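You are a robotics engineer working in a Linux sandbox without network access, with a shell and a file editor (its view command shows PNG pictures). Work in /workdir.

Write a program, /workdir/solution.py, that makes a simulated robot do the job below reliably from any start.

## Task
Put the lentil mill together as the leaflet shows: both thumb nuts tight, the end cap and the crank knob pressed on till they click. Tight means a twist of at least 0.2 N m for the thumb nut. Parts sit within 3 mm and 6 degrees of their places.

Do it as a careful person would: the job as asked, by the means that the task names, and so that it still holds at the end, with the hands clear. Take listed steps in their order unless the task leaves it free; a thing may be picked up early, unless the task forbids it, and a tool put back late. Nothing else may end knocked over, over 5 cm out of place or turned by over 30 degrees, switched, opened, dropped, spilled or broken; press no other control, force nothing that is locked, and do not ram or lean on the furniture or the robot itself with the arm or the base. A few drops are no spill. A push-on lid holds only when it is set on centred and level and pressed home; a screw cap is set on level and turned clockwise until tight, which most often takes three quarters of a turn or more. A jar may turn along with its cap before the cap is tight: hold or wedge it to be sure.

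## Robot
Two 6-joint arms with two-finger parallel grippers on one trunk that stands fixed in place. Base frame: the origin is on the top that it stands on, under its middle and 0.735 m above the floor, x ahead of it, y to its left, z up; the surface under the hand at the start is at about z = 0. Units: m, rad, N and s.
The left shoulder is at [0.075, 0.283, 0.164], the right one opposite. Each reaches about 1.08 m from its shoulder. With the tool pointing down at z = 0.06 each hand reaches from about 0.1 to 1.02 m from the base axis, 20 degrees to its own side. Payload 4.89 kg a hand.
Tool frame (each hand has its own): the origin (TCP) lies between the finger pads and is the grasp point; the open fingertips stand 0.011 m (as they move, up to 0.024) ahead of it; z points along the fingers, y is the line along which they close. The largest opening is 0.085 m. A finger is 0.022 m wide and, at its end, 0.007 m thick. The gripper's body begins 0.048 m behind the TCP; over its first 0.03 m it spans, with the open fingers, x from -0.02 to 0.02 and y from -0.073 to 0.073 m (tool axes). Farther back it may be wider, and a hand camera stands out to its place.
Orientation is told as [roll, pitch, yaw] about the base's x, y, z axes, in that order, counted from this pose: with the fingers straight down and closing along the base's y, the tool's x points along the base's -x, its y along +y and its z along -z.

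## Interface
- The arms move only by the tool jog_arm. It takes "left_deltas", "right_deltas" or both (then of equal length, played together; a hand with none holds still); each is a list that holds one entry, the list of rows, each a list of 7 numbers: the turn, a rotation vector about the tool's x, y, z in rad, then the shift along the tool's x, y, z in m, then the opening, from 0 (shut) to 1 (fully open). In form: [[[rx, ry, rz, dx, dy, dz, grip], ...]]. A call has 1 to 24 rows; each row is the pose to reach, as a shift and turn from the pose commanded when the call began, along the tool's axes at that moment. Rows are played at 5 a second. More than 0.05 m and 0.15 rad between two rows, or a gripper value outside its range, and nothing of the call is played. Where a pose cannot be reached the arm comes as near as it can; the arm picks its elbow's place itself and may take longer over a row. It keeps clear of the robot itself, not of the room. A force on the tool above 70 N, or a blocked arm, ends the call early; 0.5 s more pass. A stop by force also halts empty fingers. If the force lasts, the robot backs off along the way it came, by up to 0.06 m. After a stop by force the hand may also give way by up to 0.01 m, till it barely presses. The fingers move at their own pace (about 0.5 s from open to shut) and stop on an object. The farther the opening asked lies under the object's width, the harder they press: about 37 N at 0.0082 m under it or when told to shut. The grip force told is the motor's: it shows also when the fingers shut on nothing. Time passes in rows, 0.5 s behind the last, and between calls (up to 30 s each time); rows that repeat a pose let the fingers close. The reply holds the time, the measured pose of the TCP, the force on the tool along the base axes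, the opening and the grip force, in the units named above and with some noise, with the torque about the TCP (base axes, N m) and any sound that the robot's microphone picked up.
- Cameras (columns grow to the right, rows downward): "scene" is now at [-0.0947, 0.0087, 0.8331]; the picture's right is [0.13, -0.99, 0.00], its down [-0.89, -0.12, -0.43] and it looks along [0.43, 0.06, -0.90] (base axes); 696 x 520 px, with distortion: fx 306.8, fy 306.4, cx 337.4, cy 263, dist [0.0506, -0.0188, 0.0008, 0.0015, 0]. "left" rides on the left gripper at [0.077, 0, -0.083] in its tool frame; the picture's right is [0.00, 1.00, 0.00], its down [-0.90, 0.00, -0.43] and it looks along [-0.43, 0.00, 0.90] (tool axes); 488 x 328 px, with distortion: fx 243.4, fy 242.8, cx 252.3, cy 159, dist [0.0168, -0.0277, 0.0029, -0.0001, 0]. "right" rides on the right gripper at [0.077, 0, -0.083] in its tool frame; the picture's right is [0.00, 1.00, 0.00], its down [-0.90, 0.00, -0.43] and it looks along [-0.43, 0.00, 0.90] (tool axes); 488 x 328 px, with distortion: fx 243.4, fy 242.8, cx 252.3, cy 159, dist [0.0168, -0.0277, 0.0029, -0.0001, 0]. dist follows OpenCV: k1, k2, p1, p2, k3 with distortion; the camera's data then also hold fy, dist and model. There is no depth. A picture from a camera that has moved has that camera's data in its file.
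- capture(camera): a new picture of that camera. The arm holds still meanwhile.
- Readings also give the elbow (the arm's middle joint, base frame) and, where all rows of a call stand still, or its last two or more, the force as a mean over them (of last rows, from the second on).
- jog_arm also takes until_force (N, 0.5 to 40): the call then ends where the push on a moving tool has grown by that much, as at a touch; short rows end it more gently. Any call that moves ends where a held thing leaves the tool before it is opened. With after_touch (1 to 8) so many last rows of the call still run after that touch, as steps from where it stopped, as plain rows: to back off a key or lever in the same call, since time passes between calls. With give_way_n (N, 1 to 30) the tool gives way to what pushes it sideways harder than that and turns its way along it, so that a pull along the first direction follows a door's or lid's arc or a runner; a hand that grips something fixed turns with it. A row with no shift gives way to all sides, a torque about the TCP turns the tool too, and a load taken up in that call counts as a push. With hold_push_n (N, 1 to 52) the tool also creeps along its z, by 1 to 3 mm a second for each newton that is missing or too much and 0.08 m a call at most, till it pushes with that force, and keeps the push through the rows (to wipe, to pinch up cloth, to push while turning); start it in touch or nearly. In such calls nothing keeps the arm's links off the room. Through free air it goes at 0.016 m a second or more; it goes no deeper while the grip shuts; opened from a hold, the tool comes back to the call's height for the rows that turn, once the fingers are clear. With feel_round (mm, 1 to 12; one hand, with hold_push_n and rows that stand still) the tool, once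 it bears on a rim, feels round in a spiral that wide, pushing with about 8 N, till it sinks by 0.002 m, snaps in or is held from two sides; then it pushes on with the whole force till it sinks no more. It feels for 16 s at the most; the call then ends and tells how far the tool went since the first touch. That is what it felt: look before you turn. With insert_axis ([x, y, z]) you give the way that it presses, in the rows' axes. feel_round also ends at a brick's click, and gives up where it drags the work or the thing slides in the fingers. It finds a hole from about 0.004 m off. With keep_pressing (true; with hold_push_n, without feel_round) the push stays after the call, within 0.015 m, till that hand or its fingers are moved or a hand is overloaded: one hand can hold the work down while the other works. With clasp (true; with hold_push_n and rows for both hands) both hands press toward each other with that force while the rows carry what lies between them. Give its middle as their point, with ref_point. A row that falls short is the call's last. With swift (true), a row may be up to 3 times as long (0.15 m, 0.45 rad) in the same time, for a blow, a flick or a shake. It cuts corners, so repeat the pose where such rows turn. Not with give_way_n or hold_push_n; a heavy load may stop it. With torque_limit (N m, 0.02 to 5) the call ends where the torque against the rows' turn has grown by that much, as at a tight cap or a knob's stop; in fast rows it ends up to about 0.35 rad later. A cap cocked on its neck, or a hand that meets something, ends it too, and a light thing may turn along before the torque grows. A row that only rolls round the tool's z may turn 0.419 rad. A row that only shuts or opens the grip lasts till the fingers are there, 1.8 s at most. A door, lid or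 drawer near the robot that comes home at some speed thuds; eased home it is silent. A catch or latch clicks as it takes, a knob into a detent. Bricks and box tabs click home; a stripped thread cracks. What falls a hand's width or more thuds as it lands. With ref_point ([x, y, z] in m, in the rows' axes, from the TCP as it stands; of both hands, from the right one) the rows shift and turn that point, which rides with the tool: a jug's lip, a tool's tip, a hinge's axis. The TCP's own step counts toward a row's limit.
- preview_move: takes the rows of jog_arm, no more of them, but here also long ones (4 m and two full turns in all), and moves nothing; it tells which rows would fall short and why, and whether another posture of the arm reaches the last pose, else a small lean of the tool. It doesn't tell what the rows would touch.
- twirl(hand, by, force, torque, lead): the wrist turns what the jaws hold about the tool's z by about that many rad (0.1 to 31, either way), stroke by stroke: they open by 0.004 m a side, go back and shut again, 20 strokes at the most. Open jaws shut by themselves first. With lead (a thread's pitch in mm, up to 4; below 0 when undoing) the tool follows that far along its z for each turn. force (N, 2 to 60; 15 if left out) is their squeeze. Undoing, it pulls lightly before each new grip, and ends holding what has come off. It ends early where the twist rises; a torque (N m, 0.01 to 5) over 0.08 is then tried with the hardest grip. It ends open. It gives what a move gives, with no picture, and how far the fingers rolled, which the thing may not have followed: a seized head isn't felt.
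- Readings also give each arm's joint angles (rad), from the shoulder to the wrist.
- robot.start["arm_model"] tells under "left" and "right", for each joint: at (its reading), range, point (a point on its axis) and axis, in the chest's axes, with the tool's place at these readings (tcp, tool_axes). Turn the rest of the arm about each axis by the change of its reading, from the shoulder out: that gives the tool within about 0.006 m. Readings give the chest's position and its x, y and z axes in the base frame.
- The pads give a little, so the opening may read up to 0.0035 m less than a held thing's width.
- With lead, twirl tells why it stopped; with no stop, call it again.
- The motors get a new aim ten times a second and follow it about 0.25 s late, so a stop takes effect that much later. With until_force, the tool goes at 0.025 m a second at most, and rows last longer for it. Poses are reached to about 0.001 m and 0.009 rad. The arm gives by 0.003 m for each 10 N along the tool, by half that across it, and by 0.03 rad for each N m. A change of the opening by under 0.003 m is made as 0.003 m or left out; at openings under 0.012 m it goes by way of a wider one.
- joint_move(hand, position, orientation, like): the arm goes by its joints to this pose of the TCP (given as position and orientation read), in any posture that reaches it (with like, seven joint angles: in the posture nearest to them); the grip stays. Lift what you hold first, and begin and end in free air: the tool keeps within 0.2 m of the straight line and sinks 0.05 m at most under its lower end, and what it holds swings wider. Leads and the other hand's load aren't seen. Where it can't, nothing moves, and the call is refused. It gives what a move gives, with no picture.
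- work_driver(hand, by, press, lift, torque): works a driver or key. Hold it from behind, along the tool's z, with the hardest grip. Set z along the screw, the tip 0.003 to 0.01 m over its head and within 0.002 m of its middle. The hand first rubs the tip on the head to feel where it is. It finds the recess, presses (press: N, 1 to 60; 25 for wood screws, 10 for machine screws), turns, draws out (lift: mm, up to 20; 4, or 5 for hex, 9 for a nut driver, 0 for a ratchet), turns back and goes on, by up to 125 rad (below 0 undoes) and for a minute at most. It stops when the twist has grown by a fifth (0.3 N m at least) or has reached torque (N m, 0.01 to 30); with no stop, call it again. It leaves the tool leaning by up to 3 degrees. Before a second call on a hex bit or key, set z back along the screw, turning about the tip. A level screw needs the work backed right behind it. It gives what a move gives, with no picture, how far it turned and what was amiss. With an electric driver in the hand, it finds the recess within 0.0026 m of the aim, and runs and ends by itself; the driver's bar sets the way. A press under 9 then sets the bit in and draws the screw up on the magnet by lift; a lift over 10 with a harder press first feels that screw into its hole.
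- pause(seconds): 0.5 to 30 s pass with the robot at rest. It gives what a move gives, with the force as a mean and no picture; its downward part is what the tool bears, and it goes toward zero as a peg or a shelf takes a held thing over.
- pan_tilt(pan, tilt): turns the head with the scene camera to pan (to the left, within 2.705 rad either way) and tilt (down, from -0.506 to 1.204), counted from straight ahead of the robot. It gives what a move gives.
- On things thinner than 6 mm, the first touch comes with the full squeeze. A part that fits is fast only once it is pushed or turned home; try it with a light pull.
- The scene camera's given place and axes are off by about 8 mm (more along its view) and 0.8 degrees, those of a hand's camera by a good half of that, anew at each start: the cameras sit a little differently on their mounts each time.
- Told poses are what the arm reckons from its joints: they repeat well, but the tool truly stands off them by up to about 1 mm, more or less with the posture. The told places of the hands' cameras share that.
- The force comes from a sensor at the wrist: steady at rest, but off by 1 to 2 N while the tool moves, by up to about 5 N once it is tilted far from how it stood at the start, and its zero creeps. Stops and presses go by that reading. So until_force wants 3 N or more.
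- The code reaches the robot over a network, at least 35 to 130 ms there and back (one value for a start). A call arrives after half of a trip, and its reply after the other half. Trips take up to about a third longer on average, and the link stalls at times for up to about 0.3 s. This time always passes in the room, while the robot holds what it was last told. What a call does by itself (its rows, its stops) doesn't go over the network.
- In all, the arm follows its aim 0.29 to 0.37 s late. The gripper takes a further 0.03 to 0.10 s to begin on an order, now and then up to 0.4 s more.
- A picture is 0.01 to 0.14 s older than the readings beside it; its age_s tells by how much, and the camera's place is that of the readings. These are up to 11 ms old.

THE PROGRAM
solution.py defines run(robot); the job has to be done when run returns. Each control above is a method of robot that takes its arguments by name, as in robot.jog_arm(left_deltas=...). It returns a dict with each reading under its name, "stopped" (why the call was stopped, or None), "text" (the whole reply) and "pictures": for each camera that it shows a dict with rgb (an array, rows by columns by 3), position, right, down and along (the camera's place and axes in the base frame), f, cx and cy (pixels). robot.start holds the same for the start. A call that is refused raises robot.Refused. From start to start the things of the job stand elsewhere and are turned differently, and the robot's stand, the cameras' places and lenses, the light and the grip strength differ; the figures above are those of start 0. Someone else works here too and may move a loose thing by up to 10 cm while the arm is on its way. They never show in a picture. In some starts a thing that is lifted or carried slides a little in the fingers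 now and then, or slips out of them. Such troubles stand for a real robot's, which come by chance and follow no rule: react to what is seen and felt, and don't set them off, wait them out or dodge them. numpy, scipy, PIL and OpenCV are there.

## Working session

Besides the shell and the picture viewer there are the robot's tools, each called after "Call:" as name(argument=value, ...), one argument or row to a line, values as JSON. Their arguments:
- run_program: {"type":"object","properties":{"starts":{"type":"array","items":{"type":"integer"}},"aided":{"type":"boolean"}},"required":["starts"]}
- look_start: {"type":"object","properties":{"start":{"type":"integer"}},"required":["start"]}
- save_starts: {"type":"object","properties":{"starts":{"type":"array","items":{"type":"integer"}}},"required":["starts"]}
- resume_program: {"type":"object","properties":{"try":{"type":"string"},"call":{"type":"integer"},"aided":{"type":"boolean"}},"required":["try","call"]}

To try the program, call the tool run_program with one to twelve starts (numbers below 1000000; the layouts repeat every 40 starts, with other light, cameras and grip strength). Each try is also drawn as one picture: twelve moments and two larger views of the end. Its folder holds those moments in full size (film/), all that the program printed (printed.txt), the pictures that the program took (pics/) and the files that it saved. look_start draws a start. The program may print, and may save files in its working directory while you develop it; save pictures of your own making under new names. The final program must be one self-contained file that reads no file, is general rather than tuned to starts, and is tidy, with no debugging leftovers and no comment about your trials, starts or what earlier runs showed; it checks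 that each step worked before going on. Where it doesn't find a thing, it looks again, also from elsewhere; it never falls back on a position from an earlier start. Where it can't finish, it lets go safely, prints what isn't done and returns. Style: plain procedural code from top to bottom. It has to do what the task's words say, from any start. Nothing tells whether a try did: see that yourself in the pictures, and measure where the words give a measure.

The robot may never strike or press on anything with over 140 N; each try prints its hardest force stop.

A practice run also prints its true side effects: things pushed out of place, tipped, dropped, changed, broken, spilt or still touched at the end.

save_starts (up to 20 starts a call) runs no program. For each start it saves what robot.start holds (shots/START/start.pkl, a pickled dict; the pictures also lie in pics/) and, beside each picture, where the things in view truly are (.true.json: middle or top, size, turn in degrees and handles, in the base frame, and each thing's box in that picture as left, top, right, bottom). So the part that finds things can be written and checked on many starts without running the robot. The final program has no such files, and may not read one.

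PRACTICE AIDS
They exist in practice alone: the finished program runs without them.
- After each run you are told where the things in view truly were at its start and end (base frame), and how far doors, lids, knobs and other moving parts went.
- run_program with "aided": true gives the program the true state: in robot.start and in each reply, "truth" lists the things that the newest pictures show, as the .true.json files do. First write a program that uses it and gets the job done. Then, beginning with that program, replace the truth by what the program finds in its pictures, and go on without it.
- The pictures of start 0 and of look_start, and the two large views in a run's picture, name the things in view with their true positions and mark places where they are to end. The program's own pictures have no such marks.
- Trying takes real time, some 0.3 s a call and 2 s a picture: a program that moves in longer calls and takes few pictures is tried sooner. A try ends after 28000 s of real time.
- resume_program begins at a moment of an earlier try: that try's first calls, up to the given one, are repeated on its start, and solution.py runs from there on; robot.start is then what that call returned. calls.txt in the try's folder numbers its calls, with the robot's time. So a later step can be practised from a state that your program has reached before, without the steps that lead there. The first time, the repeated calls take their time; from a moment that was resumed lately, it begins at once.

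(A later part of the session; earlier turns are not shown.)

```bash
cd /workdir && cat dev/20_arm.py dev/25_world.py dev/30_move.py
```

```text
# ---------------------------------------------------------------------------------------------
# The arms: kinematics and clearance. The left arm is the mirror image of the right one.
# ---------------------------------------------------------------------------------------------

SHOULDER = np.array([0.06, -0.42, 0.164])
UPPER_ARM, FOREARM, WRIST, SIDE_STEP, HAND_LENGTH = 0.425, 0.392, 0.1, 0.134, 0.242
JOINT_LOW = np.array([-2.0, -1.5, 0.35, -1.0, 0.25, -2.95])
JOINT_HIGH = np.array([2.0, 1.8, 2.84, 4.6, 2.85, 2.95])
PARKED = np.array([[0.3, -0.15, 0.8, 0.85, 2.15, 0.0], [0.2, 0.0, 0.6, 0.8, 2.15, 0.0]])
MIRROR = np.diag([1.0, -1.0, 1.0, 1.0])
FULL_OPENING = 0.085


def mirrored(hand, poses):
    return MIRROR @ poses @ MIRROR if hand == "left" else poses


def link_frames(hand, joints):
    """The frames of turret, upper arm, forearm, wrist and tool for rows of joint angles."""
    turret = shift(*SHOULDER) @ turn("z", joints[:, 0])
    upper = turret @ turn("y", joints[:, 1])
    fore = upper @ shift(z=UPPER_ARM) @ turn("y", joints[:, 2])
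    wrist = fore @ shift(0, SIDE_STEP, FOREARM) @ turn("y", -joints[:, 3])
    tool = (wrist @ shift(x=WRIST) @ turn("x", math.pi / 2 - joints[:, 4]) @ DOWN
            @ turn("z", joints[:, 5]) @ shift(z=HAND_LENGTH))
    return [mirrored(hand, frame) for frame in (turret, upper, fore, wrist, tool)]


def joints_for(hand, poses):
    """Joint angles (elbow up, wrist unflipped) for tool poses, and which of them are in range."""
    poses = mirrored(hand, poses)
    centre = poses[:, :3, 3] - HAND_LENGTH * poses[:, :3, 2] - SHOULDER
    radius = np.maximum(np.hypot(centre[:, 0], centre[:, 1]), 1e-6)
    pan = np.arctan2(centre[:, 1], centre[:, 0]) - np.arcsin(np.minimum(1, SIDE_STEP / radius))
    local = turn("z", -pan) @ poses @ DOWN
    pitch = np.arctan2(local[:, 0, 2], local[:, 2, 2])
    sway = np.arcsin(np.clip(-local[:, 1, 2], -1, 1))
    spin = -np.arctan2(local[:, 1, 0], local[:, 1, 1])
    out = np.sqrt(np.maximum(radius ** 2 - SIDE_STEP ** 2, 0)) - WRIST * np.cos(pitch)
    up = centre[:, 2] + WRIST * np.sin(pitch)
    bend = (out ** 2 + up ** 2 - UPPER_ARM ** 2 - FOREARM ** 2) / (2 * UPPER_ARM * FOREARM)
    elbow = np.arccos(np.clip(bend, -1, 1))
    lift = np.arctan2(out, up) - np.arctan2(FOREARM * np.sin(elbow), UPPER_ARM + FOREARM * np.cos(elbow))
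    joints = np.stack([pan, lift, elbow, lift + elbow - pitch, math.pi / 2 - sway, spin], axis=1)
    fits = (radius > SIDE_STEP + 0.02) & np.all((joints > JOINT_LOW) & (joints < JOINT_HIGH), axis=1)
    return joints, fits


def beads(start, end, radius, count):
    """A row of spheres (x, y, z, radius), given in mm."""
    return np.c_[np.linspace(start, end, count), np.full(count, radius)] * MM


# Spheres round the turret, the upper arm, the forearm, the wrist and the last joint.
LINK_SPHERES = [
    np.vstack([beads((0, 0, -140), (0, 0, -140), 78, 1), beads((0, 0, -90), (0, 0, 25), 66, 4),
               beads((0, 60, 0), (0, 150, 0), 86, 3)]),
    np.vstack([beads((0, 138, 70), (0, 138, 360), 58, 7), beads((0, 155, 425), (0, 0, 425), 68, 4)]),
    np.vstack([beads((0, 7, 70), (0, 7, 340), 46, 8), beads((0, -20, 392), (0, 60, 392), 46, 3)]),
    beads((-25, 0, 0), (50, 0, 0), 46, 3),
    beads((0, 0, -265), (0, 0, -165), 45, 4),
]
MAST_SPHERES = np.vstack([beads((0, 0, 30), (0, 0, 30), 58, 1), beads((65, 0, 95), (-70, 0, 95), 42, 4),
                          beads((5, 0, 130), (-110, 0, 800), 34, 20), beads((-110, 0, 830), (-110, 0, 830), 90, 1)])


def fingertip(opening):
    """How far the fingertips stand ahead of the tool's origin at this opening."""
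    swing = 0.0377 - (FULL_OPENING - opening) / 2
    return math.sqrt(0.0572 ** 2 - swing ** 2) - 0.0325


@functools.lru_cache(maxsize=64)
def hand_spheres(opening):
    """Spheres round the gripper and its camera, in the tool's frame."""
    pad, tip = opening / 2 / MM, fingertip(opening) / MM
    shut = 1 - opening / FULL_OPENING
    finger = [beads((x, pad + 3.5, tip - 3.5), (x, pad + 3.5, tip - 31), 3.6, 5) for x in (-7.5, 0, 7.5)]
    finger += [beads((-11, pad + y, tip), (11, pad + y, tip), 0, 2) for y in (0, 7)]
    finger += [beads((x, pad + 8, tip - 12), (x, pad + 8, tip - 36), 6.5, 3) for x in (-5, 5)]
    finger += [beads((x, pad + 10, tip - 50), (x, 16, -64), 11, 4) for x in (-8, 8)]
    finger += [beads((0, pad + 22, tip - 52), (0, 58 - 6 * shut, -82 + 20 * shut), 12, 4)]
    finger = np.vstack(finger)
    body = [beads((0, -18, -68), (0, 18, -68), 21, 3), beads((0, -24, -92), (0, 24, -92), 22, 2),
            beads((0, 0, -128), (0, 0, -128), 42, 1), beads((24, -12, -110), (24, 12, -110), 16, 2),
            beads((-42, -8, -100), (-42, 8, -100), 22, 2), beads((80, -9, -98), (80, 9, -98), 19, 2),
            beads((45, 0, -118), (62, 0, -108), 11, 2)]
    return np.vstack([finger, finger * [1, -1, 1, 1], *body])


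def placed(frames, spheres):
    """The spheres as they lie for each of the frames."""
    centres = spheres[:, :3] @ frames[:, :3, :3].transpose(0, 2, 1) + frames[:, None, :3, 3]
    return np.concatenate([centres, np.broadcast_to(spheres[:, 3:], centres.shape[:2] + (1,))], axis=2)


def arm_spheres(hand, joints):
    side = [1, -1 if hand == "left" else 1, 1, 1]
    return [placed(frame, spheres * side) for frame, spheres in zip(link_frames(hand, joints), LINK_SPHERES)]


def sphere_gap(first, second):
    """The least gap between two sets of spheres, for each row of the first."""
    a, b = first[..., :3], second[..., :3]
    square = (a * a).sum(-1)[:, :, None] + (b * b).sum(-1)[:, None, :] - 2 * a @ b.transpose(0, 2, 1)
    return (np.sqrt(np.maximum(square, 0)) - first[:, :, None, 3] - second[:, None, :, 3]).min(axis=(1, 2))


def robot_gap(hand, joints, poses):
    """How far the arm stays from itself, from the mast and from the other arm."""
    turret, upper, fore, wrist, last = arm_spheres(hand, joints)
    gripper = placed(poses, hand_spheres(FULL_OPENING)[COARSE_HAND])
    far_end = np.concatenate([wrist, last, gripper], axis=1)
    other = other_hand(hand)
    others = [*arm_spheres(other, joint_angles(other)[None]),
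              placed(tool_pose(other)[None], hand_spheres(FULL_OPENING)[COARSE_HAND])]
    moving = np.concatenate([upper, fore, far_end], axis=1)
    return np.min([sphere_gap(far_end, np.concatenate([turret, upper], axis=1)) - 0.019,
                   sphere_gap(gripper, fore) - 0.018,
                   sphere_gap(moving, MAST_SPHERES[None]),
                   sphere_gap(moving, np.concatenate(others, axis=1)) - 0.02], axis=0)


COARSE_HAND = hand_spheres(FULL_OPENING)[:, 3] > 0.005


# ---------------------------------------------------------------------------------------------
# Clearance from the room and from the things on the table
# ---------------------------------------------------------------------------------------------

TABLE_WIDTH, BACK_WALL, BOARD_TOP = 1.38, 0.76, 0.01


def bound_gap(points, half, is_round):
    """The distance of points from a box or an upright cylinder that is centred on the origin."""
    if is_round:
        outside = np.stack([np.hypot(points[..., 0], points[..., 1]) - half[0], np.abs(points[..., 2]) - half[2]], -1)
    else:
        outside = np.abs(points) - half
    return np.linalg.norm(np.maximum(outside, 0), axis=-1) + np.minimum(outside.max(axis=-1), 0)


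def thing_gap(spheres, name, pose):
    """The least gap between each row of spheres and one thing, told exactly up to 5 cm."""
    shape = model_of(name)
    points = apply(inverse(pose), spheres[..., :3])
    near = np.linalg.norm(points - shape.middle, axis=-1) - spheres[..., 3] < shape.radius + 0.05
    gap = np.full(near.shape, 0.05)
    if near.any():
        points, radii = points[near], spheres[..., 3][near]
        gaps = []
        for bound, planes in zip(shape.bounds, np.split(shape.planes, shape.plane_starts[1:])):
            rough = bound_gap(points - bound[0], *bound[1:]) - radii
            close = rough < (0.05 if len(planes) < 9 else 0.006)
            exact = (points[close] @ planes[:, :3].T + planes[:, 3]).max(axis=1) - radii[close]
            rough[close] = np.maximum(rough[close], exact)
            gaps.append(rough)
        gap[near] = np.min(gaps, axis=0)
    return gap.min(axis=1)


def room_gap(spheres, skip=()):
    """The least gap between each row of spheres and the table, the walls and the things."""
    x, y, z, radius = np.moveaxis(spheres, -1, 0)
    walls = np.minimum(BACK_WALL - x, max(0.53, now.table_middle + TABLE_WIDTH / 2 + 0.01) - y)
    gaps = [(np.minimum(z, walls) - radius).min(axis=1, initial=0.05)]
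    low, high = (spheres[..., :3] - spheres[..., 3:]).min(axis=(0, 1)), (spheres[..., :3] + spheres[..., 3:]).max(axis=(0, 1))
    for name, pose in now.things.items():
        corners = apply(pose, model_of(name).corners)
        if name not in skip and np.maximum(corners.min(axis=0) - high, low - corners.max(axis=0)).max() < 0.05:
            gaps.append(thing_gap(spheres, name, pose))
    if not now.surveyed:
        gaps.append(thing_gap(spheres, "clutter", np.eye(4)))
    return np.min(gaps, axis=0)


def things_at(points, depth):
    """The names of the things in which one of the points lies deeper than depth."""
    spheres = np.c_[points, np.zeros(len(points))][None]
    return [name for name, pose in now.things.items() if thing_gap(spheres, name, pose)[0] < -depth]


def off_edge(board, points):
    """How far points lie outside the edge of a board, seen from above."""
    return (np.abs(apply(inverse(now.things[board]), points)) - model_of(board).bounds[0][1])[:, :2].max(axis=1)


def boards():
    return [name for name in now.things if kind_of(name) == "board"]


def load_spheres(name):
    """Points all over a part, as spheres without a radius."""
    shape = model_of(name)
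    points = shape.points[::max(1, len(shape.points) // 120)]
    return np.c_[points, np.zeros(len(points))]


def hovering(name, pose):
    """How far a part at this pose is from resting on something; below 0 if it is sunk in the table or a board.

    Near a board's edge both the board and the table will do.
    """
    corners = apply(pose, model_of(name).corners)
    outside = np.min([off_edge(board, corners) for board in boards()], axis=0)
    least, most = ((corners[:, 2] - BOARD_TOP * (outside < margin)).min() for margin in (0.004, -0.004))
    if least > 0.012:
        least = min(least, room_gap(placed(pose[None], load_spheres(name)), [name])[0])
    return min(max(0.0, least), most)


def arm_gap(hand, poses, skip=()):
    """How much room the arm behind the gripper has to spare at each pose; -1 if out of reach."""
    joints, fits = joints_for(hand, poses)
    gap = np.full(len(poses), -1.0)
    if fits.any():
        links = np.concatenate(arm_spheres(hand, joints[fits])[1:], axis=1)
        gap[fits] = np.minimum(robot_gap(hand, joints[fits], poses[fits]), room_gap(links, skip) - 0.015)
    return gap


def hand_gap(poses, opening, skip=()):
    return room_gap(placed(poses, hand_spheres(opening)), skip)


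def gaps_at(hand, poses):
    """For each pose, the least gap of the hand with its load, and the room that the arm has to spare."""
    load = now.load[hand]
    skip = [load.name] if load else []
    gap = hand_gap(poses, load.width if load else now.opening[hand], skip)
    if load:
        gap = np.minimum(gap, room_gap(placed(poses @ load.in_hand, load_spheres(load.name)), skip))
    return np.c_[gap, arm_gap(hand, poses, skip)]


def is_free(hand, pose, gap=0.012):
    return (gaps_at(hand, pose[None]) > [gap, 0.002]).all()


# ---------------------------------------------------------------------------------------------
# Moving
# ---------------------------------------------------------------------------------------------

def other_hand(hand):
    return "left" if hand == "right" else "right"


def tool_pose(hand):
    pose = shift(*now.reading[hand + "_position"])
    pose[:3, :3] = Rotation.from_euler("xyz", now.reading[hand + "_orientation"]).as_matrix()
    return pose @ DOWN


def joint_angles(hand):
    return np.delete(now.reading[hand + "_joint angles"], 2)


def record(reply):
    now.reading.update(reply)
    now.heard += str(reply.get("heard") or "")
    for hand, load in now.load.items():
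        if load:
            now.things[load.name] = tool_pose(hand) @ load.in_hand
    return reply


def force_on(hand):
    return np.array(now.reading[hand + "_force"])


def deltas(hand, steps):
    return {hand + "_deltas": [[[*map(float, step), now.opening[hand] / FULL_OPENING] for step in steps]]}


def play(hand, steps, **options):
    """Plays steps from the commanded pose, kept in now.aim; tells whether an asked limit ended them."""
    way = [now.aim[hand] @ nudge(step) for step in [np.zeros(6), *steps]]
    stopped = record(now.robot.jog_arm(**deltas(hand, steps), **options))["stopped"]
    now.aim[hand] = tool_pose(hand) if stopped else way[-1]
    now.parked.discard(hand)
    if stopped and not (options and any(word in stopped for word in ("asked", "torque", "twist"))):
        if "blocked" in stopped:
            retreat(hand, way)
        raise Failed(f"the {hand} arm stopped: {stopped}")
    return bool(stopped)


def retreat(hand, way):
    """Takes a blocked arm a little back along the way that it came."""
    now.bumps += 1
    reached = np.argmin([np.linalg.norm(pose - now.aim[hand]) for pose in way])
    back = straight(now.aim[hand], way[max(0, reached - 2)], 0.015)[1:25]
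    record(now.robot.jog_arm(**deltas(hand, [step_between(now.aim[hand], pose) for pose in back])))
    now.aim[hand] = tool_pose(hand)


def jog(hand, poses, **options):
    return play(hand, [step_between(now.aim[hand], pose) for pose in poses], **options)


def set_grip(hand, opening):
    now.opening[hand] = opening
    jog(hand, [now.aim[hand]])


def feel_to(hand, goal, force, pace=0.002):
    """Goes straight towards a pose, by pace a row, and tells whether a push stopped the hand."""
    path = straight(now.aim[hand], goal, pace)[1:]
    return any(jog(hand, part, until_force=force) for part in np.array_split(path, math.ceil(len(path) / 24)))


def follow(hand, path, speed=1.0):
    """Moves along a finely spaced path, starting and stopping softly."""
    steps = np.array([step_between(a, b) for a, b in zip(path, path[1:])])
    joint_steps = np.abs(np.diff(joints_for(hand, path)[0], axis=0)).max(axis=1)
    cost = np.max([np.linalg.norm(steps[:, 3:], axis=1) / 0.04, np.linalg.norm(steps[:, :3], axis=1) / 0.12,
                   np.minimum(joint_steps, 0.3) / 0.2], axis=0) / speed
    clock = np.r_[0, np.cumsum(cost + 1e-9)]
    legs = math.ceil(clock[-1] / 19)
    for leg in range(legs):
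        span = clock[-1] / legs
        count = math.ceil(span) + 2
        pace = np.minimum(1, np.minimum(np.arange(1, count + 1), np.arange(count, 0, -1)) / 2.0)
        moments = span * (leg + np.cumsum(pace) / pace.sum())
        where = np.interp(moments, clock, np.arange(len(clock)))
        whole = np.minimum(where.astype(int), len(steps) - 1)
        poses = [path[k] @ nudge(steps[k] * share) for k, share in zip(whole, where - whole)]
        jog(hand, poses + poses[-1:])
    for _ in range(2):
        error = step_between(now.aim[hand], tool_pose(hand))
        if np.linalg.norm(error[3:]) < 0.008:
            now.aim[hand] = now.aim[hand] @ nudge(0.3 * error)
            return
        log("late", error * 1000, force_on(hand), joint_angles(hand))
        record(now.robot.pause(seconds=0.5))
    now.aim[hand] = tool_pose(hand)
    raise Failed(f"the {hand} arm fell short")


def go_straight(hand, goal, speed=1.0):
    follow(hand, straight(now.aim[hand], goal), speed)


def by_joints(hand, start, end):
    """The tool's poses while all joints run evenly from one pose to the other."""
    first, last = joints_for(hand, np.array([start, end]))[0]
    count = max(1, math.ceil(np.abs(last - first).max() / 0.035))
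    return link_frames(hand, np.linspace(first, last, count + 1))[-1]


def raised(pose, height):
    return shift(z=max(0.0, height - pose[2, 3])) @ pose


def routes(hand, start, goal):
    """Ways from start to goal, the plain ones first."""
    yield straight(start, goal)
    yield by_joints(hand, start, goal)
    for back in (0.0, 0.04):
        leave, arrive = start @ shift(z=-back), goal @ shift(z=-back)
        for height in (0.08, 0.13, 0.18, 0.23, 0.28, 0.34):
            up, over = raised(leave, height), raised(arrive, height)
            for middle in (by_joints(hand, up, over), straight(up, over)):
                yield np.concatenate([straight(start, leave), straight(leave, up), middle,
                                      straight(over, arrive), straight(arrive, goal)])
    chance = np.random.default_rng(0)
    for _ in range(120):
        leave, arrive = [raised(pose @ shift(z=-chance.uniform(0, 0.08)), chance.uniform(0.03, 0.3))
                         for pose in (start, goal)]
        joints = joints_for(hand, np.array([leave, arrive]))[0]
        mix = chance.uniform(0, 1, 6)
        via = link_frames(hand, (mix * joints[0] + (1 - mix) * joints[1] + chance.normal(0, 0.3, 6))[None])[-1][0]
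        via = raised(via, 0.15)
        yield np.concatenate([straight(start, leave), by_joints(hand, leave, via), by_joints(hand, via, arrive),
                              straight(arrive, goal)])


def is_clear(hand, path, ends, room):
    """Whether a path leaves the hand this much room; near its ends it need only be as clear as they are."""
    joints, fits = joints_for(hand, path)
    steps = np.abs(np.diff(joints, axis=0)).max(axis=1)
    way = np.r_[0, np.cumsum(steps)][:, None]
    if not fits[way[:, 0] > 0.15].all() or steps.max() > 0.3:
        return False
    need = np.minimum(ends[0] + 0.08 * np.maximum(0, way - 0.1), ends[1] + 0.08 * np.maximum(0, way[-1] - way - 0.1))
    path, need = path[fits], np.minimum(need - 0.002, [room, room / 2 - 0.001])[fits]
    return all((gaps_at(hand, path[k::5]) >= need[k::5]).all() for k in (0, 2, 4, 1, 3) if k < len(path))


def robot_agrees(hand, path):
    """Whether the robot's own guard lets the arm follow a path."""
    steps = [np.zeros(6)]
    for pose in path[np.linspace(0, len(path) - 1, 25)[1:].round().astype(int)]:
        step = step_between(now.aim[hand], pose)
        if np.linalg.norm(step[:3] - steps[-1][:3]) > math.pi:
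            step[:3] -= 2 * math.pi * unit(step[:3])
        steps.append(step)
    try:
        return "fall short" not in now.robot.preview_move(**deltas(hand, steps[1:]))["text"]
    except now.robot.Refused:
        return False


def way_to(hand, goal, rooms=(0.018, 0.007, 0.002)):
    """A path to the pose that touches nothing, with as much room as can be had, or None.

    After each bump another one is taken.
    """
    start = tool_pose(hand)
    ends = gaps_at(hand, np.array([start, goal]))
    ends[0, 1] = max(ends[0, 1], -0.03)
    if ends[1].min() < 0:
        return None
    clear = (path for room in rooms for path in routes(hand, start, goal) if is_clear(hand, path, ends, room))
    doubtful = []
    for path in itertools.islice(clear, now.bumps % 4, 7):
        if arm_gap(hand, path).min() > 0.015 or robot_agrees(hand, path):
            return path
        doubtful.append(path)
    return max(doubtful, key=lambda path: arm_gap(hand, path).mean(), default=None)


def travel(hand, *goals):
    """Takes the hand to the first of the poses to which there is a clear way."""
    for goal in goals:
        if (path := way_to(hand, goal)) is not None:
            return follow(hand, path, 0.8 if now.load[hand] else 1.0)
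    raise Failed(f"there is no clear way for the {hand} arm")


def park(hand):
    """Raises an arm high above its shoulder, where it hides nothing and is in nobody's way."""
    if hand not in now.parked:
        travel(hand, *link_frames(hand, PARKED)[-1])
        now.parked.add(hand)


def clear_hands():
    for hand in sorted(HANDS, key=lambda hand: -abs(tool_pose(hand)[1, 3])):
        park(hand)


def hands_for(point):
    """Gives the hands in turn, each once the other is out of its way.

    One whose camera sees comes first, and else the nearer one; on every third try it is the other way round.
    """
    hands = sorted(HANDS if point[1] > now.table_middle / 2 else HANDS[::-1], key=lambda hand: hand in now.blind)
    for hand in hands[::-1] if now.attempt % 3 == 2 else hands:
        park(other_hand(hand))
        yield hand
```

```bash
cd /workdir && cat dev/40_see.py dev/42_search.py
```

```text
# ---------------------------------------------------------------------------------------------
# Seeing: matching the models' edges to pictures
# ---------------------------------------------------------------------------------------------

# A hand camera in its tool's frame: x along the picture's rows, y down its columns, z ahead.
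CAMERA = shift(0.0766, 0, -0.0835) @ turn("y", -0.4445) @ turn("z", math.pi / 2)


def shading(colour):
    """A picture's slopes along its rows and down its columns, and its local brightness."""
    smooth = cv2.GaussianBlur(colour, (0, 0), 0.7)
    across, down = (cv2.Sobel(smooth, cv2.CV_32F, *order, scale=1 / 8) for order in ((1, 0), (0, 1)))
    return across, down, cv2.GaussianBlur(colour.mean(axis=2), (0, 0), 2) + 25


def make_view(camera, picture):
    """A picture with its camera's data and the spheres round those parts of the robot that it shows."""
    told = np.eye(4)
    told[:3] = np.array([picture[key] for key in ("right", "down", "along", "position")]).T
    colour = picture["rgb"].astype(np.float32)
    spheres = [MAST_SPHERES[:-8]]
    for hand in HANDS:
        tool = told @ inverse(CAMERA) if hand == camera else tool_pose(hand)
        gripper = hand_spheres(max(0.0, now.reading[hand + "_gripper_width"])).copy()
        gripper[gripper[:, 3] == 0.012, 3] += 0.004
        spheres.append(placed(tool[None], gripper[gripper[:, 2] > -0.07] if hand == camera else gripper)[0])
        spheres += [link[0] for link in arm_spheres(hand, joint_angles(hand)[None])]
    spheres = np.vstack(spheres)
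    x, y, z = apply(inverse(told), spheres[:, :3]).T
    radius = spheres[:, 3]
    ahead = (radius > 0) & (z > 1.5 * radius) & (np.hypot(x, y) < 1.5 * z + 2 * radius)
    return SimpleNamespace(
        camera=camera, told=told, colour=colour, lens=picture["dist"], size=np.array(colour.shape[1::-1]),
        focal=np.array([picture["f"], picture["fy"]]), centre=np.array([picture["cx"], picture["cy"]]),
        shading=shading(colour), matches={}, robot=spheres[ahead])


def take_view(camera):
    return make_view(camera, record(now.robot.capture(camera=camera))["pictures"][camera])


def camera_pose(view):
    return view.told @ now.mount[view.camera]


def to_pixels(view, points):
    """Where points, given in the camera's frame, show in the picture."""
    k1, k2, p1, p2 = view.lens[:4]
    x, y = np.moveaxis(points[..., :2] / np.maximum(points[..., 2:], 1e-3), -1, 0)
    square = np.minimum(x * x + y * y, 2.4)
    grow = 1 + k1 * square + k2 * square ** 2
    return np.stack([x * grow + 2 * p1 * x * y + p2 * (square + 2 * x * x),
                     y * grow + p1 * (square + 2 * y * y) + 2 * p2 * x * y], axis=-1) * view.focal + view.centre


def sight_lines(view, pixels):
    """The directions, in the camera's frame, in which it sees these pixels."""
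    lines = np.c_[(pixels - view.centre) / view.focal, np.ones(len(pixels))]
    for _ in range(4):
        lines[:, :2] += (pixels - to_pixels(view, lines)) / view.focal
    return lines


def sample(image, pixels, method=cv2.INTER_CUBIC):
    pixels = pixels.astype(np.float32)
    return cv2.remap(image, pixels[..., 0], pixels[..., 1], method, borderMode=cv2.BORDER_REPLICATE)


def behind_solids(shape, points, eye):
    """Which points the shape hides from the eye; all are given in the shape's frame."""
    depth = points @ shape.planes[:, :3].T + shape.planes[:, 3] + 0.3 * MM
    slope = (eye - points) @ shape.planes[:, :3].T + 1e-12
    crossing = -depth / slope
    enter = np.maximum.reduceat(np.where(slope < 0, crossing, 0), shape.plane_starts, axis=1)
    leave = np.minimum.reduceat(np.where(slope > 0, crossing, 1), shape.plane_starts, axis=1)
    return (np.maximum(enter, 0) < np.minimum(leave, 1)).any(axis=1)


def behind_robot(view, points):
    """Which points, given in the camera's frame, the robot hides."""
    centres = apply(inverse(camera_pose(view)), view.robot[:, :3])
    distance = np.linalg.norm(points, axis=1, keepdims=True)
    towards = (points / distance) @ centres.T
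    along = np.minimum(towards, distance)
    miss = (centres ** 2).sum(axis=1) - 2 * along * towards + along ** 2
    return (miss < (view.robot[:, 3] + 0.9 * MM) ** 2).any(axis=1)


def in_sight(view, points):
    """Which points, given in the camera's frame, are in the picture and not behind the robot."""
    pixels = to_pixels(view, points)
    inside = np.all((pixels > 3) & (pixels < view.size - 4), axis=1) & (points[:, 2] > 0.02)
    return inside & ~behind_robot(view, points) & (view.camera not in now.blind)


def shows(view, points):
    """Which points, given in the base frame, are in sight."""
    return in_sight(view, apply(inverse(camera_pose(view)), np.reshape(points, (-1, 3))))


def tints(view, points):
    """How much redder and how much bluer than green the picture is at points of the base frame."""
    pixels = to_pixels(view, apply(inverse(camera_pose(view)), points))
    column, row = np.clip(pixels.round().astype(int), 0, view.size - 1).T
    red, green, blue = np.log(cv2.blur(view.colour, (3, 3))[row, column] + 8).T
    return np.c_[red - green, blue - green]


def behind_things(points, eye, skip):
    """Which points, given in the base frame, other known things hide from the eye."""
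    hidden = np.zeros(len(points), bool)
    middle = points.mean(axis=0)
    spread = np.linalg.norm(points - middle, axis=1).max()
    for name, pose in now.things.items():
        shape = model_of(name)
        offset = apply(pose, shape.middle) - middle
        ray = unit(eye - middle)
        if name not in skip and np.linalg.norm(offset - max(0, offset @ ray) * ray) < shape.radius + spread:
            local = inverse(pose)
            hidden |= behind_solids(shape, apply(local, points), apply(local, eye))
    return hidden


def facing(shape, eye):
    """The numbers of the edge points that show from an eye, given in the shape's frame."""
    faces = [((eye - shape.points) * normals).sum(axis=1) > 0 for normals in (shape.first, shape.second)]
    shown = np.flatnonzero(np.where(shape.sharp, faces[0] | faces[1], faces[0] ^ faces[1]))
    return shown[~behind_solids(shape, shape.points[shown], eye)]


def outline(view, name, pose):
    """The numbers of a thing's edge points that show when it has this pose in the camera's frame."""
    shape, camera = model_of(name), camera_pose(view)
    shown = facing(shape, inverse(pose)[:3, 3])
    shown = shown[in_sight(view, apply(pose, shape.points[shown]))]
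    if len(shown):
        shown = shown[~behind_things(apply(camera @ pose, shape.points[shown]), camera[:3, 3], [name])]
    return shown


def drawn(view, shape, pose, shown):
    """The pixels of edge points, the edges' normals there, and their lengths in pixels."""
    points = shape.points[shown]
    pixels = to_pixels(view, apply(pose, points))
    run = to_pixels(view, apply(pose, points + shape.tangents[shown] * shape.lengths[shown, None])) - pixels
    return pixels, unit(run[:, ::-1] * [1, -1]), np.linalg.norm(run, axis=1)


def edge_strength(across, down, light, nx, ny):
    """How clear an edge with the normal (nx, ny) is in a shading, from 0 to 1, and its slope."""
    slope = np.linalg.norm(across * nx + down * ny, axis=2)
    sideways = np.linalg.norm(across * ny - down * nx, axis=2)
    contrast = np.maximum(0, slope - sideways) / light
    return contrast ** 2 / (contrast ** 2 + 0.06 ** 2), slope


def find_edges(view, pixels, normals, reach):
    """For each pixel, the best edge within reach along its normal, and how clear that is."""
    offsets = np.arange(-reach - 0.5, reach + 0.6, 0.5)
    lines = pixels[:, None] + offsets[:, None] * normals[:, None]
    clear, slope = edge_strength(*(sample(image, lines) for image in view.shading), *normals.T[..., None, None])
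    before, here, after = slope[:, :-2], slope[:, 1:-1], slope[:, 2:]
    merit = ((here >= before) & (here > after)) * clear[:, 1:-1] * np.sqrt(here)
    best = (merit * np.exp(-1.5 * (offsets[1:-1] / reach) ** 2)).argmax(axis=1)
    pick = np.arange(len(pixels)), best
    fine = 0.25 * (after - before)[pick] / np.maximum(1e-3, (2 * here - before - after)[pick])
    found = pixels + (offsets[1:-1][best] + np.clip(fine, -0.25, 0.25))[:, None] * normals
    return found, clear[:, 1:-1][pick] * (merit[pick] > 0)


def find_outline(view, pixels, normals, reach):
    """The pixels shifted and scaled all alike to where their edges are clearest, and how clear that is."""
    steps = np.stack(np.meshgrid(*[np.arange(-reach, reach + 1, 2.0)] * 2), axis=-1).reshape(-1, 2)
    some = slice(None, None, 1 + len(pixels) // 80)
    fits = []
    for growth in (0, -0.025, 0.025, -0.05, 0.05):
        grown = pixels + growth * (pixels - pixels.mean(axis=0))
        shadings = (sample(image, grown[some, None] + steps, cv2.INTER_NEAREST) for image in view.shading)
        clear = edge_strength(*shadings, *normals[some].T[..., None, None])[0].mean(axis=0)
        fits.append((grown + steps[clear.argmax()], np.full(len(pixels), clear.max())))
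    return max(fits, key=lambda fit: fit[1][0])


def fit_edges(sightings, spread, reaches):
    """Finds the values that bring the models' edges onto the pictures' edges.

    sightings(values) lists (view, name, pose in that camera's frame); the values are expected
    within spread of zero. Returns them and the share of the outline that was found.
    """
    spread = np.asarray(spread, float)
    values, share = np.zeros(len(spread)), 0.0
    for reach in reaches:
        matches = []
        for view, name, pose in sightings(values):
            shown = outline(view, name, pose)
            if len(shown) < 8:
                matches.append(None)
                continue
            pixels, normals, lengths = drawn(view, model_of(name), pose, shown)
            found = (find_outline if reach > 8 else find_edges)(view, pixels, normals, reach)
            matches.append((shown, normals, np.minimum(lengths, 6), *found))
        if not any(matches):
            return values, 0.0
        lengths, clear = (np.concatenate([match[k] for match in matches if match]) for k in (2, 4))

        def misses(values):
            return np.concatenate([
                ((to_pixels(view, apply(pose, model_of(name).points[match[0]])) - match[3]) * match[1]).sum(axis=1)
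                for (view, name, pose), match in zip(sightings(values), matches) if match])

        miss = misses(values)
        jacobian = np.array([misses(values + 0.001 * step) - miss for step in np.diag(spread)]).T / 0.001
        change = np.zeros(len(spread))
        for scale in np.geomspace(reach, np.clip(reach / 5, 0.35, 3), 5):
            weight = 0.5 * lengths * clear / (1 + ((miss + jacobian @ change) / scale) ** 2) ** 2
            normal = (jacobian.T * weight) @ jacobian + np.eye(len(spread))
            change = -np.linalg.solve(normal, (jacobian.T * weight) @ miss + values / spread)
        values = values + change * spread
        share = (lengths * clear * np.exp(-(miss + jacobian @ change) ** 2 / 1.0)).sum() / lengths.sum()
    return values, share


def moved(shape, pose, step):
    """The pose after a step in the base's axes that turns about the shape's middle."""
    middle = apply(pose, shape.middle)
    return shift(*middle) @ nudge(step) @ shift(*-middle) @ pose


def refine(name, pose, views, spread, reaches=(4, 3, 2, 1.5), pivot=None):
    """The pose of a thing that suits the views best, and the share of its outline that shows.

    The spread is told in the frame of the pivot, or else in the base's axes about the thing's middle.
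    """
    pivot = shift(*apply(pose, model_of(name).middle)) if pivot is None else pivot
    cameras, local = [inverse(camera_pose(view)) for view in views], inverse(pivot) @ pose

    def sightings(step):
        trial = pivot @ nudge(step) @ local
        return [(view, name, camera @ trial) for view, camera in zip(views, cameras)]

    step, share = fit_edges(sightings, spread, reaches)
    return pivot @ nudge(step) @ local, share


# ---------------------------------------------------------------------------------------------
# Searching pictures for things
# ---------------------------------------------------------------------------------------------

DIRECTIONS = 8
UNSEEN = 0.2

# The colours of things, as the ranges of three logarithms: how much redder and how much bluer than
# the table they are, and how much brighter than what lies round them.
RED = [(0.4, 3), (-0.1, 0.7), (-4, 4)]
BRASS = [(-0.25, 0.45), (-3, -0.3), (-4, 4)]
WOOD = [(-0.12, 0.22), (-0.42, -0.09), (-4, 4)]
WHITE = [(-0.28, -0.08), (0.17, 0.4), (-0.5, 4)]
BLACK = [(-0.42, -0.1), (0.2, 0.5), (-4, -0.9)]
DULL_STEEL = [(-0.5, 0.08), (-0.08, 0.5), (-4, -0.25)]
SHINY_STEEL = [(-0.27, -0.04), (0.1, 0.36), (-4, 4)]
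COLOURS = {"hopper": [RED], "nut": [BRASS], "sleeve": [BRASS], "drawer": [WOOD], "knob": [WOOD], "cap": [WHITE],
           "crank": [BLACK], "spindle": [SHINY_STEEL], "cone": [DULL_STEEL, SHINY_STEEL], "ring": [DULL_STEEL, SHINY_STEEL]}


def colour_map(view, kind):
    """How well each pixel has the colour of a kind of thing, from 0 to 1."""
    if kind not in view.matches:
        red, green, blue = np.moveaxis(np.log(cv2.blur(view.colour, (3, 3)) + 8), -1, 0)
        around = cv2.resize(cv2.medianBlur(view.colour[::4, ::4, 1].astype(np.uint8), 27), tuple(view.size))
        hues = np.dstack([red - green, blue - green, green - np.log(around + 8.0)]) - [*now.tint[view.camera], 0]
        misses = [((np.maximum(0, np.maximum(low - hues, hues - high)) / [0.05, 0.05, 0.12]) ** 2).sum(axis=2)
                  for low, high in map(np.transpose, COLOURS.get(kind, [[(-9, 9)] * 3]))]
        view.matches[kind] = np.exp(-np.min(misses, axis=0)).astype(np.float32)
        if kind == "spindle":
            view.matches[kind][board_rims(view)] *= 0.15
    return view.matches[kind]


def board_rims(view):
    """A mask of the mill's plate and of the boards' edges, which look much like a lying spindle."""
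    whole, rims = MODELS["board"].solids[0], silhouette(view, MODELS["body"].solids[:1], now.things["body"])
    for board in boards():
        outer, top = (silhouette(view, [solid], now.things[board]).astype(np.uint8) for solid in (whole, whole[4:]))
        rims |= cv2.dilate(outer, np.ones((5, 5))) > cv2.erode(top, np.ones((5, 5)))
    return rims


def silhouette(view, solids, pose):
    """A mask of the pixels that convex solids at a pose cover."""
    mask = np.zeros(view.colour.shape[:2], np.uint8)
    for corners in solids:
        points = apply(inverse(camera_pose(view)) @ pose, corners)
        points = (points[:, None] + (points[None] - points[:, None]) / 2).reshape(-1, 3) if len(points) < 9 else points
        points = points[points[:, 2] > 0.01]
        if len(points) > 2:
            cv2.fillConvexPoly(mask, cv2.convexHull(to_pixels(view, points).round().astype(np.int32)), 1)
    return mask > 0


def covered(view, names):
    """A mask of the pixels that show the robot or one of the named things."""
    coarse = np.stack(np.meshgrid(*(np.arange(1.5, size, 4) for size in view.size)), axis=-1)
    lines = sight_lines(view, coarse.reshape(-1, 2))
    reach = view.told[2, 3] / np.maximum(0.3, -lines @ view.told[2, :3])
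    mask = behind_robot(view, lines * reach[:, None]).reshape(coarse.shape[:2]).astype(np.uint8)
    mask = cv2.resize(mask, tuple(view.size), interpolation=cv2.INTER_NEAREST)
    for name in names:
        mask |= silhouette(view, model_of(name).solids, now.things[name])
    return cv2.dilate(mask, np.ones((3, 3))) > 0


def clue_maps(view, kind, level, hidden):
    """Maps (0 to 255) of the picture shrunk by level: one for each direction of edges, then the colour's."""
    def shrunk(image):
        height, width = np.array(image.shape[:2]) // level
        return cv2.resize(image[:height * level, :width * level], (width, height), interpolation=cv2.INTER_AREA)

    slopes = shading(shrunk(view.colour))
    maps = np.array([edge_strength(*slopes, math.cos(angle), math.sin(angle))[0]
                     for angle in np.arange(DIRECTIONS) * math.pi / DIRECTIONS] + [shrunk(colour_map(view, kind))])
    maps[:, shrunk(hidden.astype(np.float32)) > 0.3] = UNSEEN
    return (255 * maps).astype(np.uint8)


def edge_direction(runs):
    """Which of the edge maps holds edges that run like these."""
    return np.round(np.arctan2(-runs[..., 0], runs[..., 1]) / math.pi * DIRECTIONS).astype(int) % DIRECTIONS


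@functools.cache
def templates(kind, slant, distance, tipped):
    """A thing in each of its rests and turns, as an eye above the x axis sees it at this slant.

    Gives the poses, the upright ones about the thing's middle, and for each the points and tangents
    of its outline and some points inside it.
    Tipped adds the poses in which a round part can lean against something.
    """
    shape = MODELS[kind]
    rests = list(shape.rests)
    if tipped and shape.symmetry >= 6:
        rests += list(turn("y", np.radians([20, 40, 60, 105, 150])))
    eye = distance * np.array([math.sin(slant), 0, math.cos(slant)])
    poses = []
    for rest in rests:
        count = 48 if shape.radius > 0.03 else 24
        turns = np.arange(max(1, count // shape.symmetry) if abs(rest[2, 2]) > 0.999 else count) * 2 * math.pi / count
        rest = shift(*-apply(rest, shape.middle)) @ rest
        rise = -apply(rest, shape.corners)[:, 2].min() - shape.middle[2]
        poses += list(shift(*eye * rise / eye[2]) @ turn("z", turns) @ rest)
    points, tangents = [], []
    for pose in poses:
        shown = facing(shape, apply(inverse(pose), eye))
        runs = shape.tangents[shown] @ pose[:3, :3].T
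        lengths = np.cumsum(np.linalg.norm(np.cross(runs, eye), axis=1) * shape.lengths[shown])
        chosen = np.searchsorted(lengths, (np.arange(48) + 0.5) / 48 * lengths[-1])
        points.append(apply(pose, shape.points[shown[chosen]]))
        tangents.append(runs[chosen])
    return np.array(poses), np.array(points), np.array(tangents), np.array([apply(pose, shape.inside) for pose in poses])


def merit(edges, colour):
    """How well a thing suits, from the shares of its outline and of its area that look right."""
    return edges * np.minimum(1, 0.15 + 1.2 * colour)


def search(kind, view, hidden, wanted, tipped=False, floor=0.0, count=4):
    """The upright poses, and the others, at which a kind of thing suits a picture best, with their scores.

    The picture is gone through tile by tile; wanted(point) tells where the thing's middle may be,
    and floor at about what height it rests.
    """
    shape, camera = MODELS[kind], camera_pose(view)
    eye, height = camera[:3, 3], floor + shape.middle[2] + 0.005
    usual = (eye[2] - height) / max(0.5, -camera[2, 2])
    grain = min(shape.radius / 16, np.ptp(shape.corners, axis=0).min() / 9)
    level = int(np.clip(round(view.focal[0] * grain / usual), 1, 6))
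    tile = int(np.clip(1.2 * usual / shape.middle[2], 6, 16))
    margin = 64
    maps = np.pad(clue_maps(view, kind, level, hidden), ((0, 0), (margin,) * 2, (margin,) * 2),
                  constant_values=round(255 * UNSEEN))
    windows = np.lib.stride_tricks.sliding_window_view(maps, (tile, tile), axis=(1, 2))
    coloured = ndimage.maximum_filter(ndimage.uniform_filter(maps[-1], 3), tile + 12) > 128

    def spot(pixel, z=height):
        line = camera[:3, :3] @ sight_lines(view, (np.array([pixel], float) + 0.5) * level - 0.5)[0]
        return eye + line * (z - eye[2]) / min(line[2], -0.3)

    def mean_over(layer, pixels):
        column, row = np.moveaxis(((pixels + 0.5) / level - 0.5).round().astype(int) - tile // 2 + margin, -1, 0)
        values = windows[layer, np.clip(row, 0, windows.shape[1] - 1), np.clip(column, 0, windows.shape[2] - 1)]
        return values.sum(axis=1, dtype=np.uint16).reshape(len(pixels), -1) / np.float32(255 * pixels.shape[1])

    found = [[], []]
    for corner in itertools.product(*(range(0, size // level, tile) for size in view.size)):
        centre = np.array(corner) + tile // 2
        if not coloured[centre[1] + margin, centre[0] + margin]:
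            continue
        if not (wanted(point := spot(centre)) or wanted(spot(centre, floor + 0.01))):
            continue
        back = eye - point
        frame = shift(*point) @ turn("z", math.atan2(back[1], back[0]))
        slant = round(math.acos(unit(back)[2]) / 0.2) * 0.2
        poses, points, tangents, inside = templates(kind, slant, round(usual, 1), tipped)
        local = inverse(camera) @ frame
        pixels = to_pixels(view, apply(local, points))
        runs = to_pixels(view, apply(local, points + MM * tangents)) - pixels
        scores = merit(mean_over(edge_direction(runs), pixels), mean_over(-1, to_pixels(view, apply(local, inside))))
        upright = poses[:, 2, 2] > 0.999
        for group, members in zip(found, (np.flatnonzero(upright), np.flatnonzero(~upright))):
            for k in members[np.argsort(-scores[members].max(axis=1))[:4]]:
                step = divmod(scores[k].argmax(), tile)[::-1]
                group.append((scores[k].max(), np.add(corner, step), frame @ poses[k], point))
    best = [[], []]
    for group, kept in zip(found, best):
        for score, pixel, pose, point in sorted(group, key=lambda entry: -entry[0])[:100]:
            pose = shift(*spot(pixel) - point) @ pose
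            if len(kept) < count and not any(is_same(kind, pose, other) for _, other in kept):
                kept.append((score, pose))
    return best


def is_same(kind, pose, other, slack=0.008, angle=0.5):
    """Whether two poses of a thing are nearly one, as far as its symmetry lets them be told apart."""
    shape = MODELS[kind]
    if np.linalg.norm(apply(pose, shape.middle) - apply(other, shape.middle)) > slack:
        return False
    traces = (alike(kind, pose)[:, :3, :3] * other[:3, :3]).sum(axis=(1, 2))
    return traces.max() > 1 + 2 * math.cos(angle)
```

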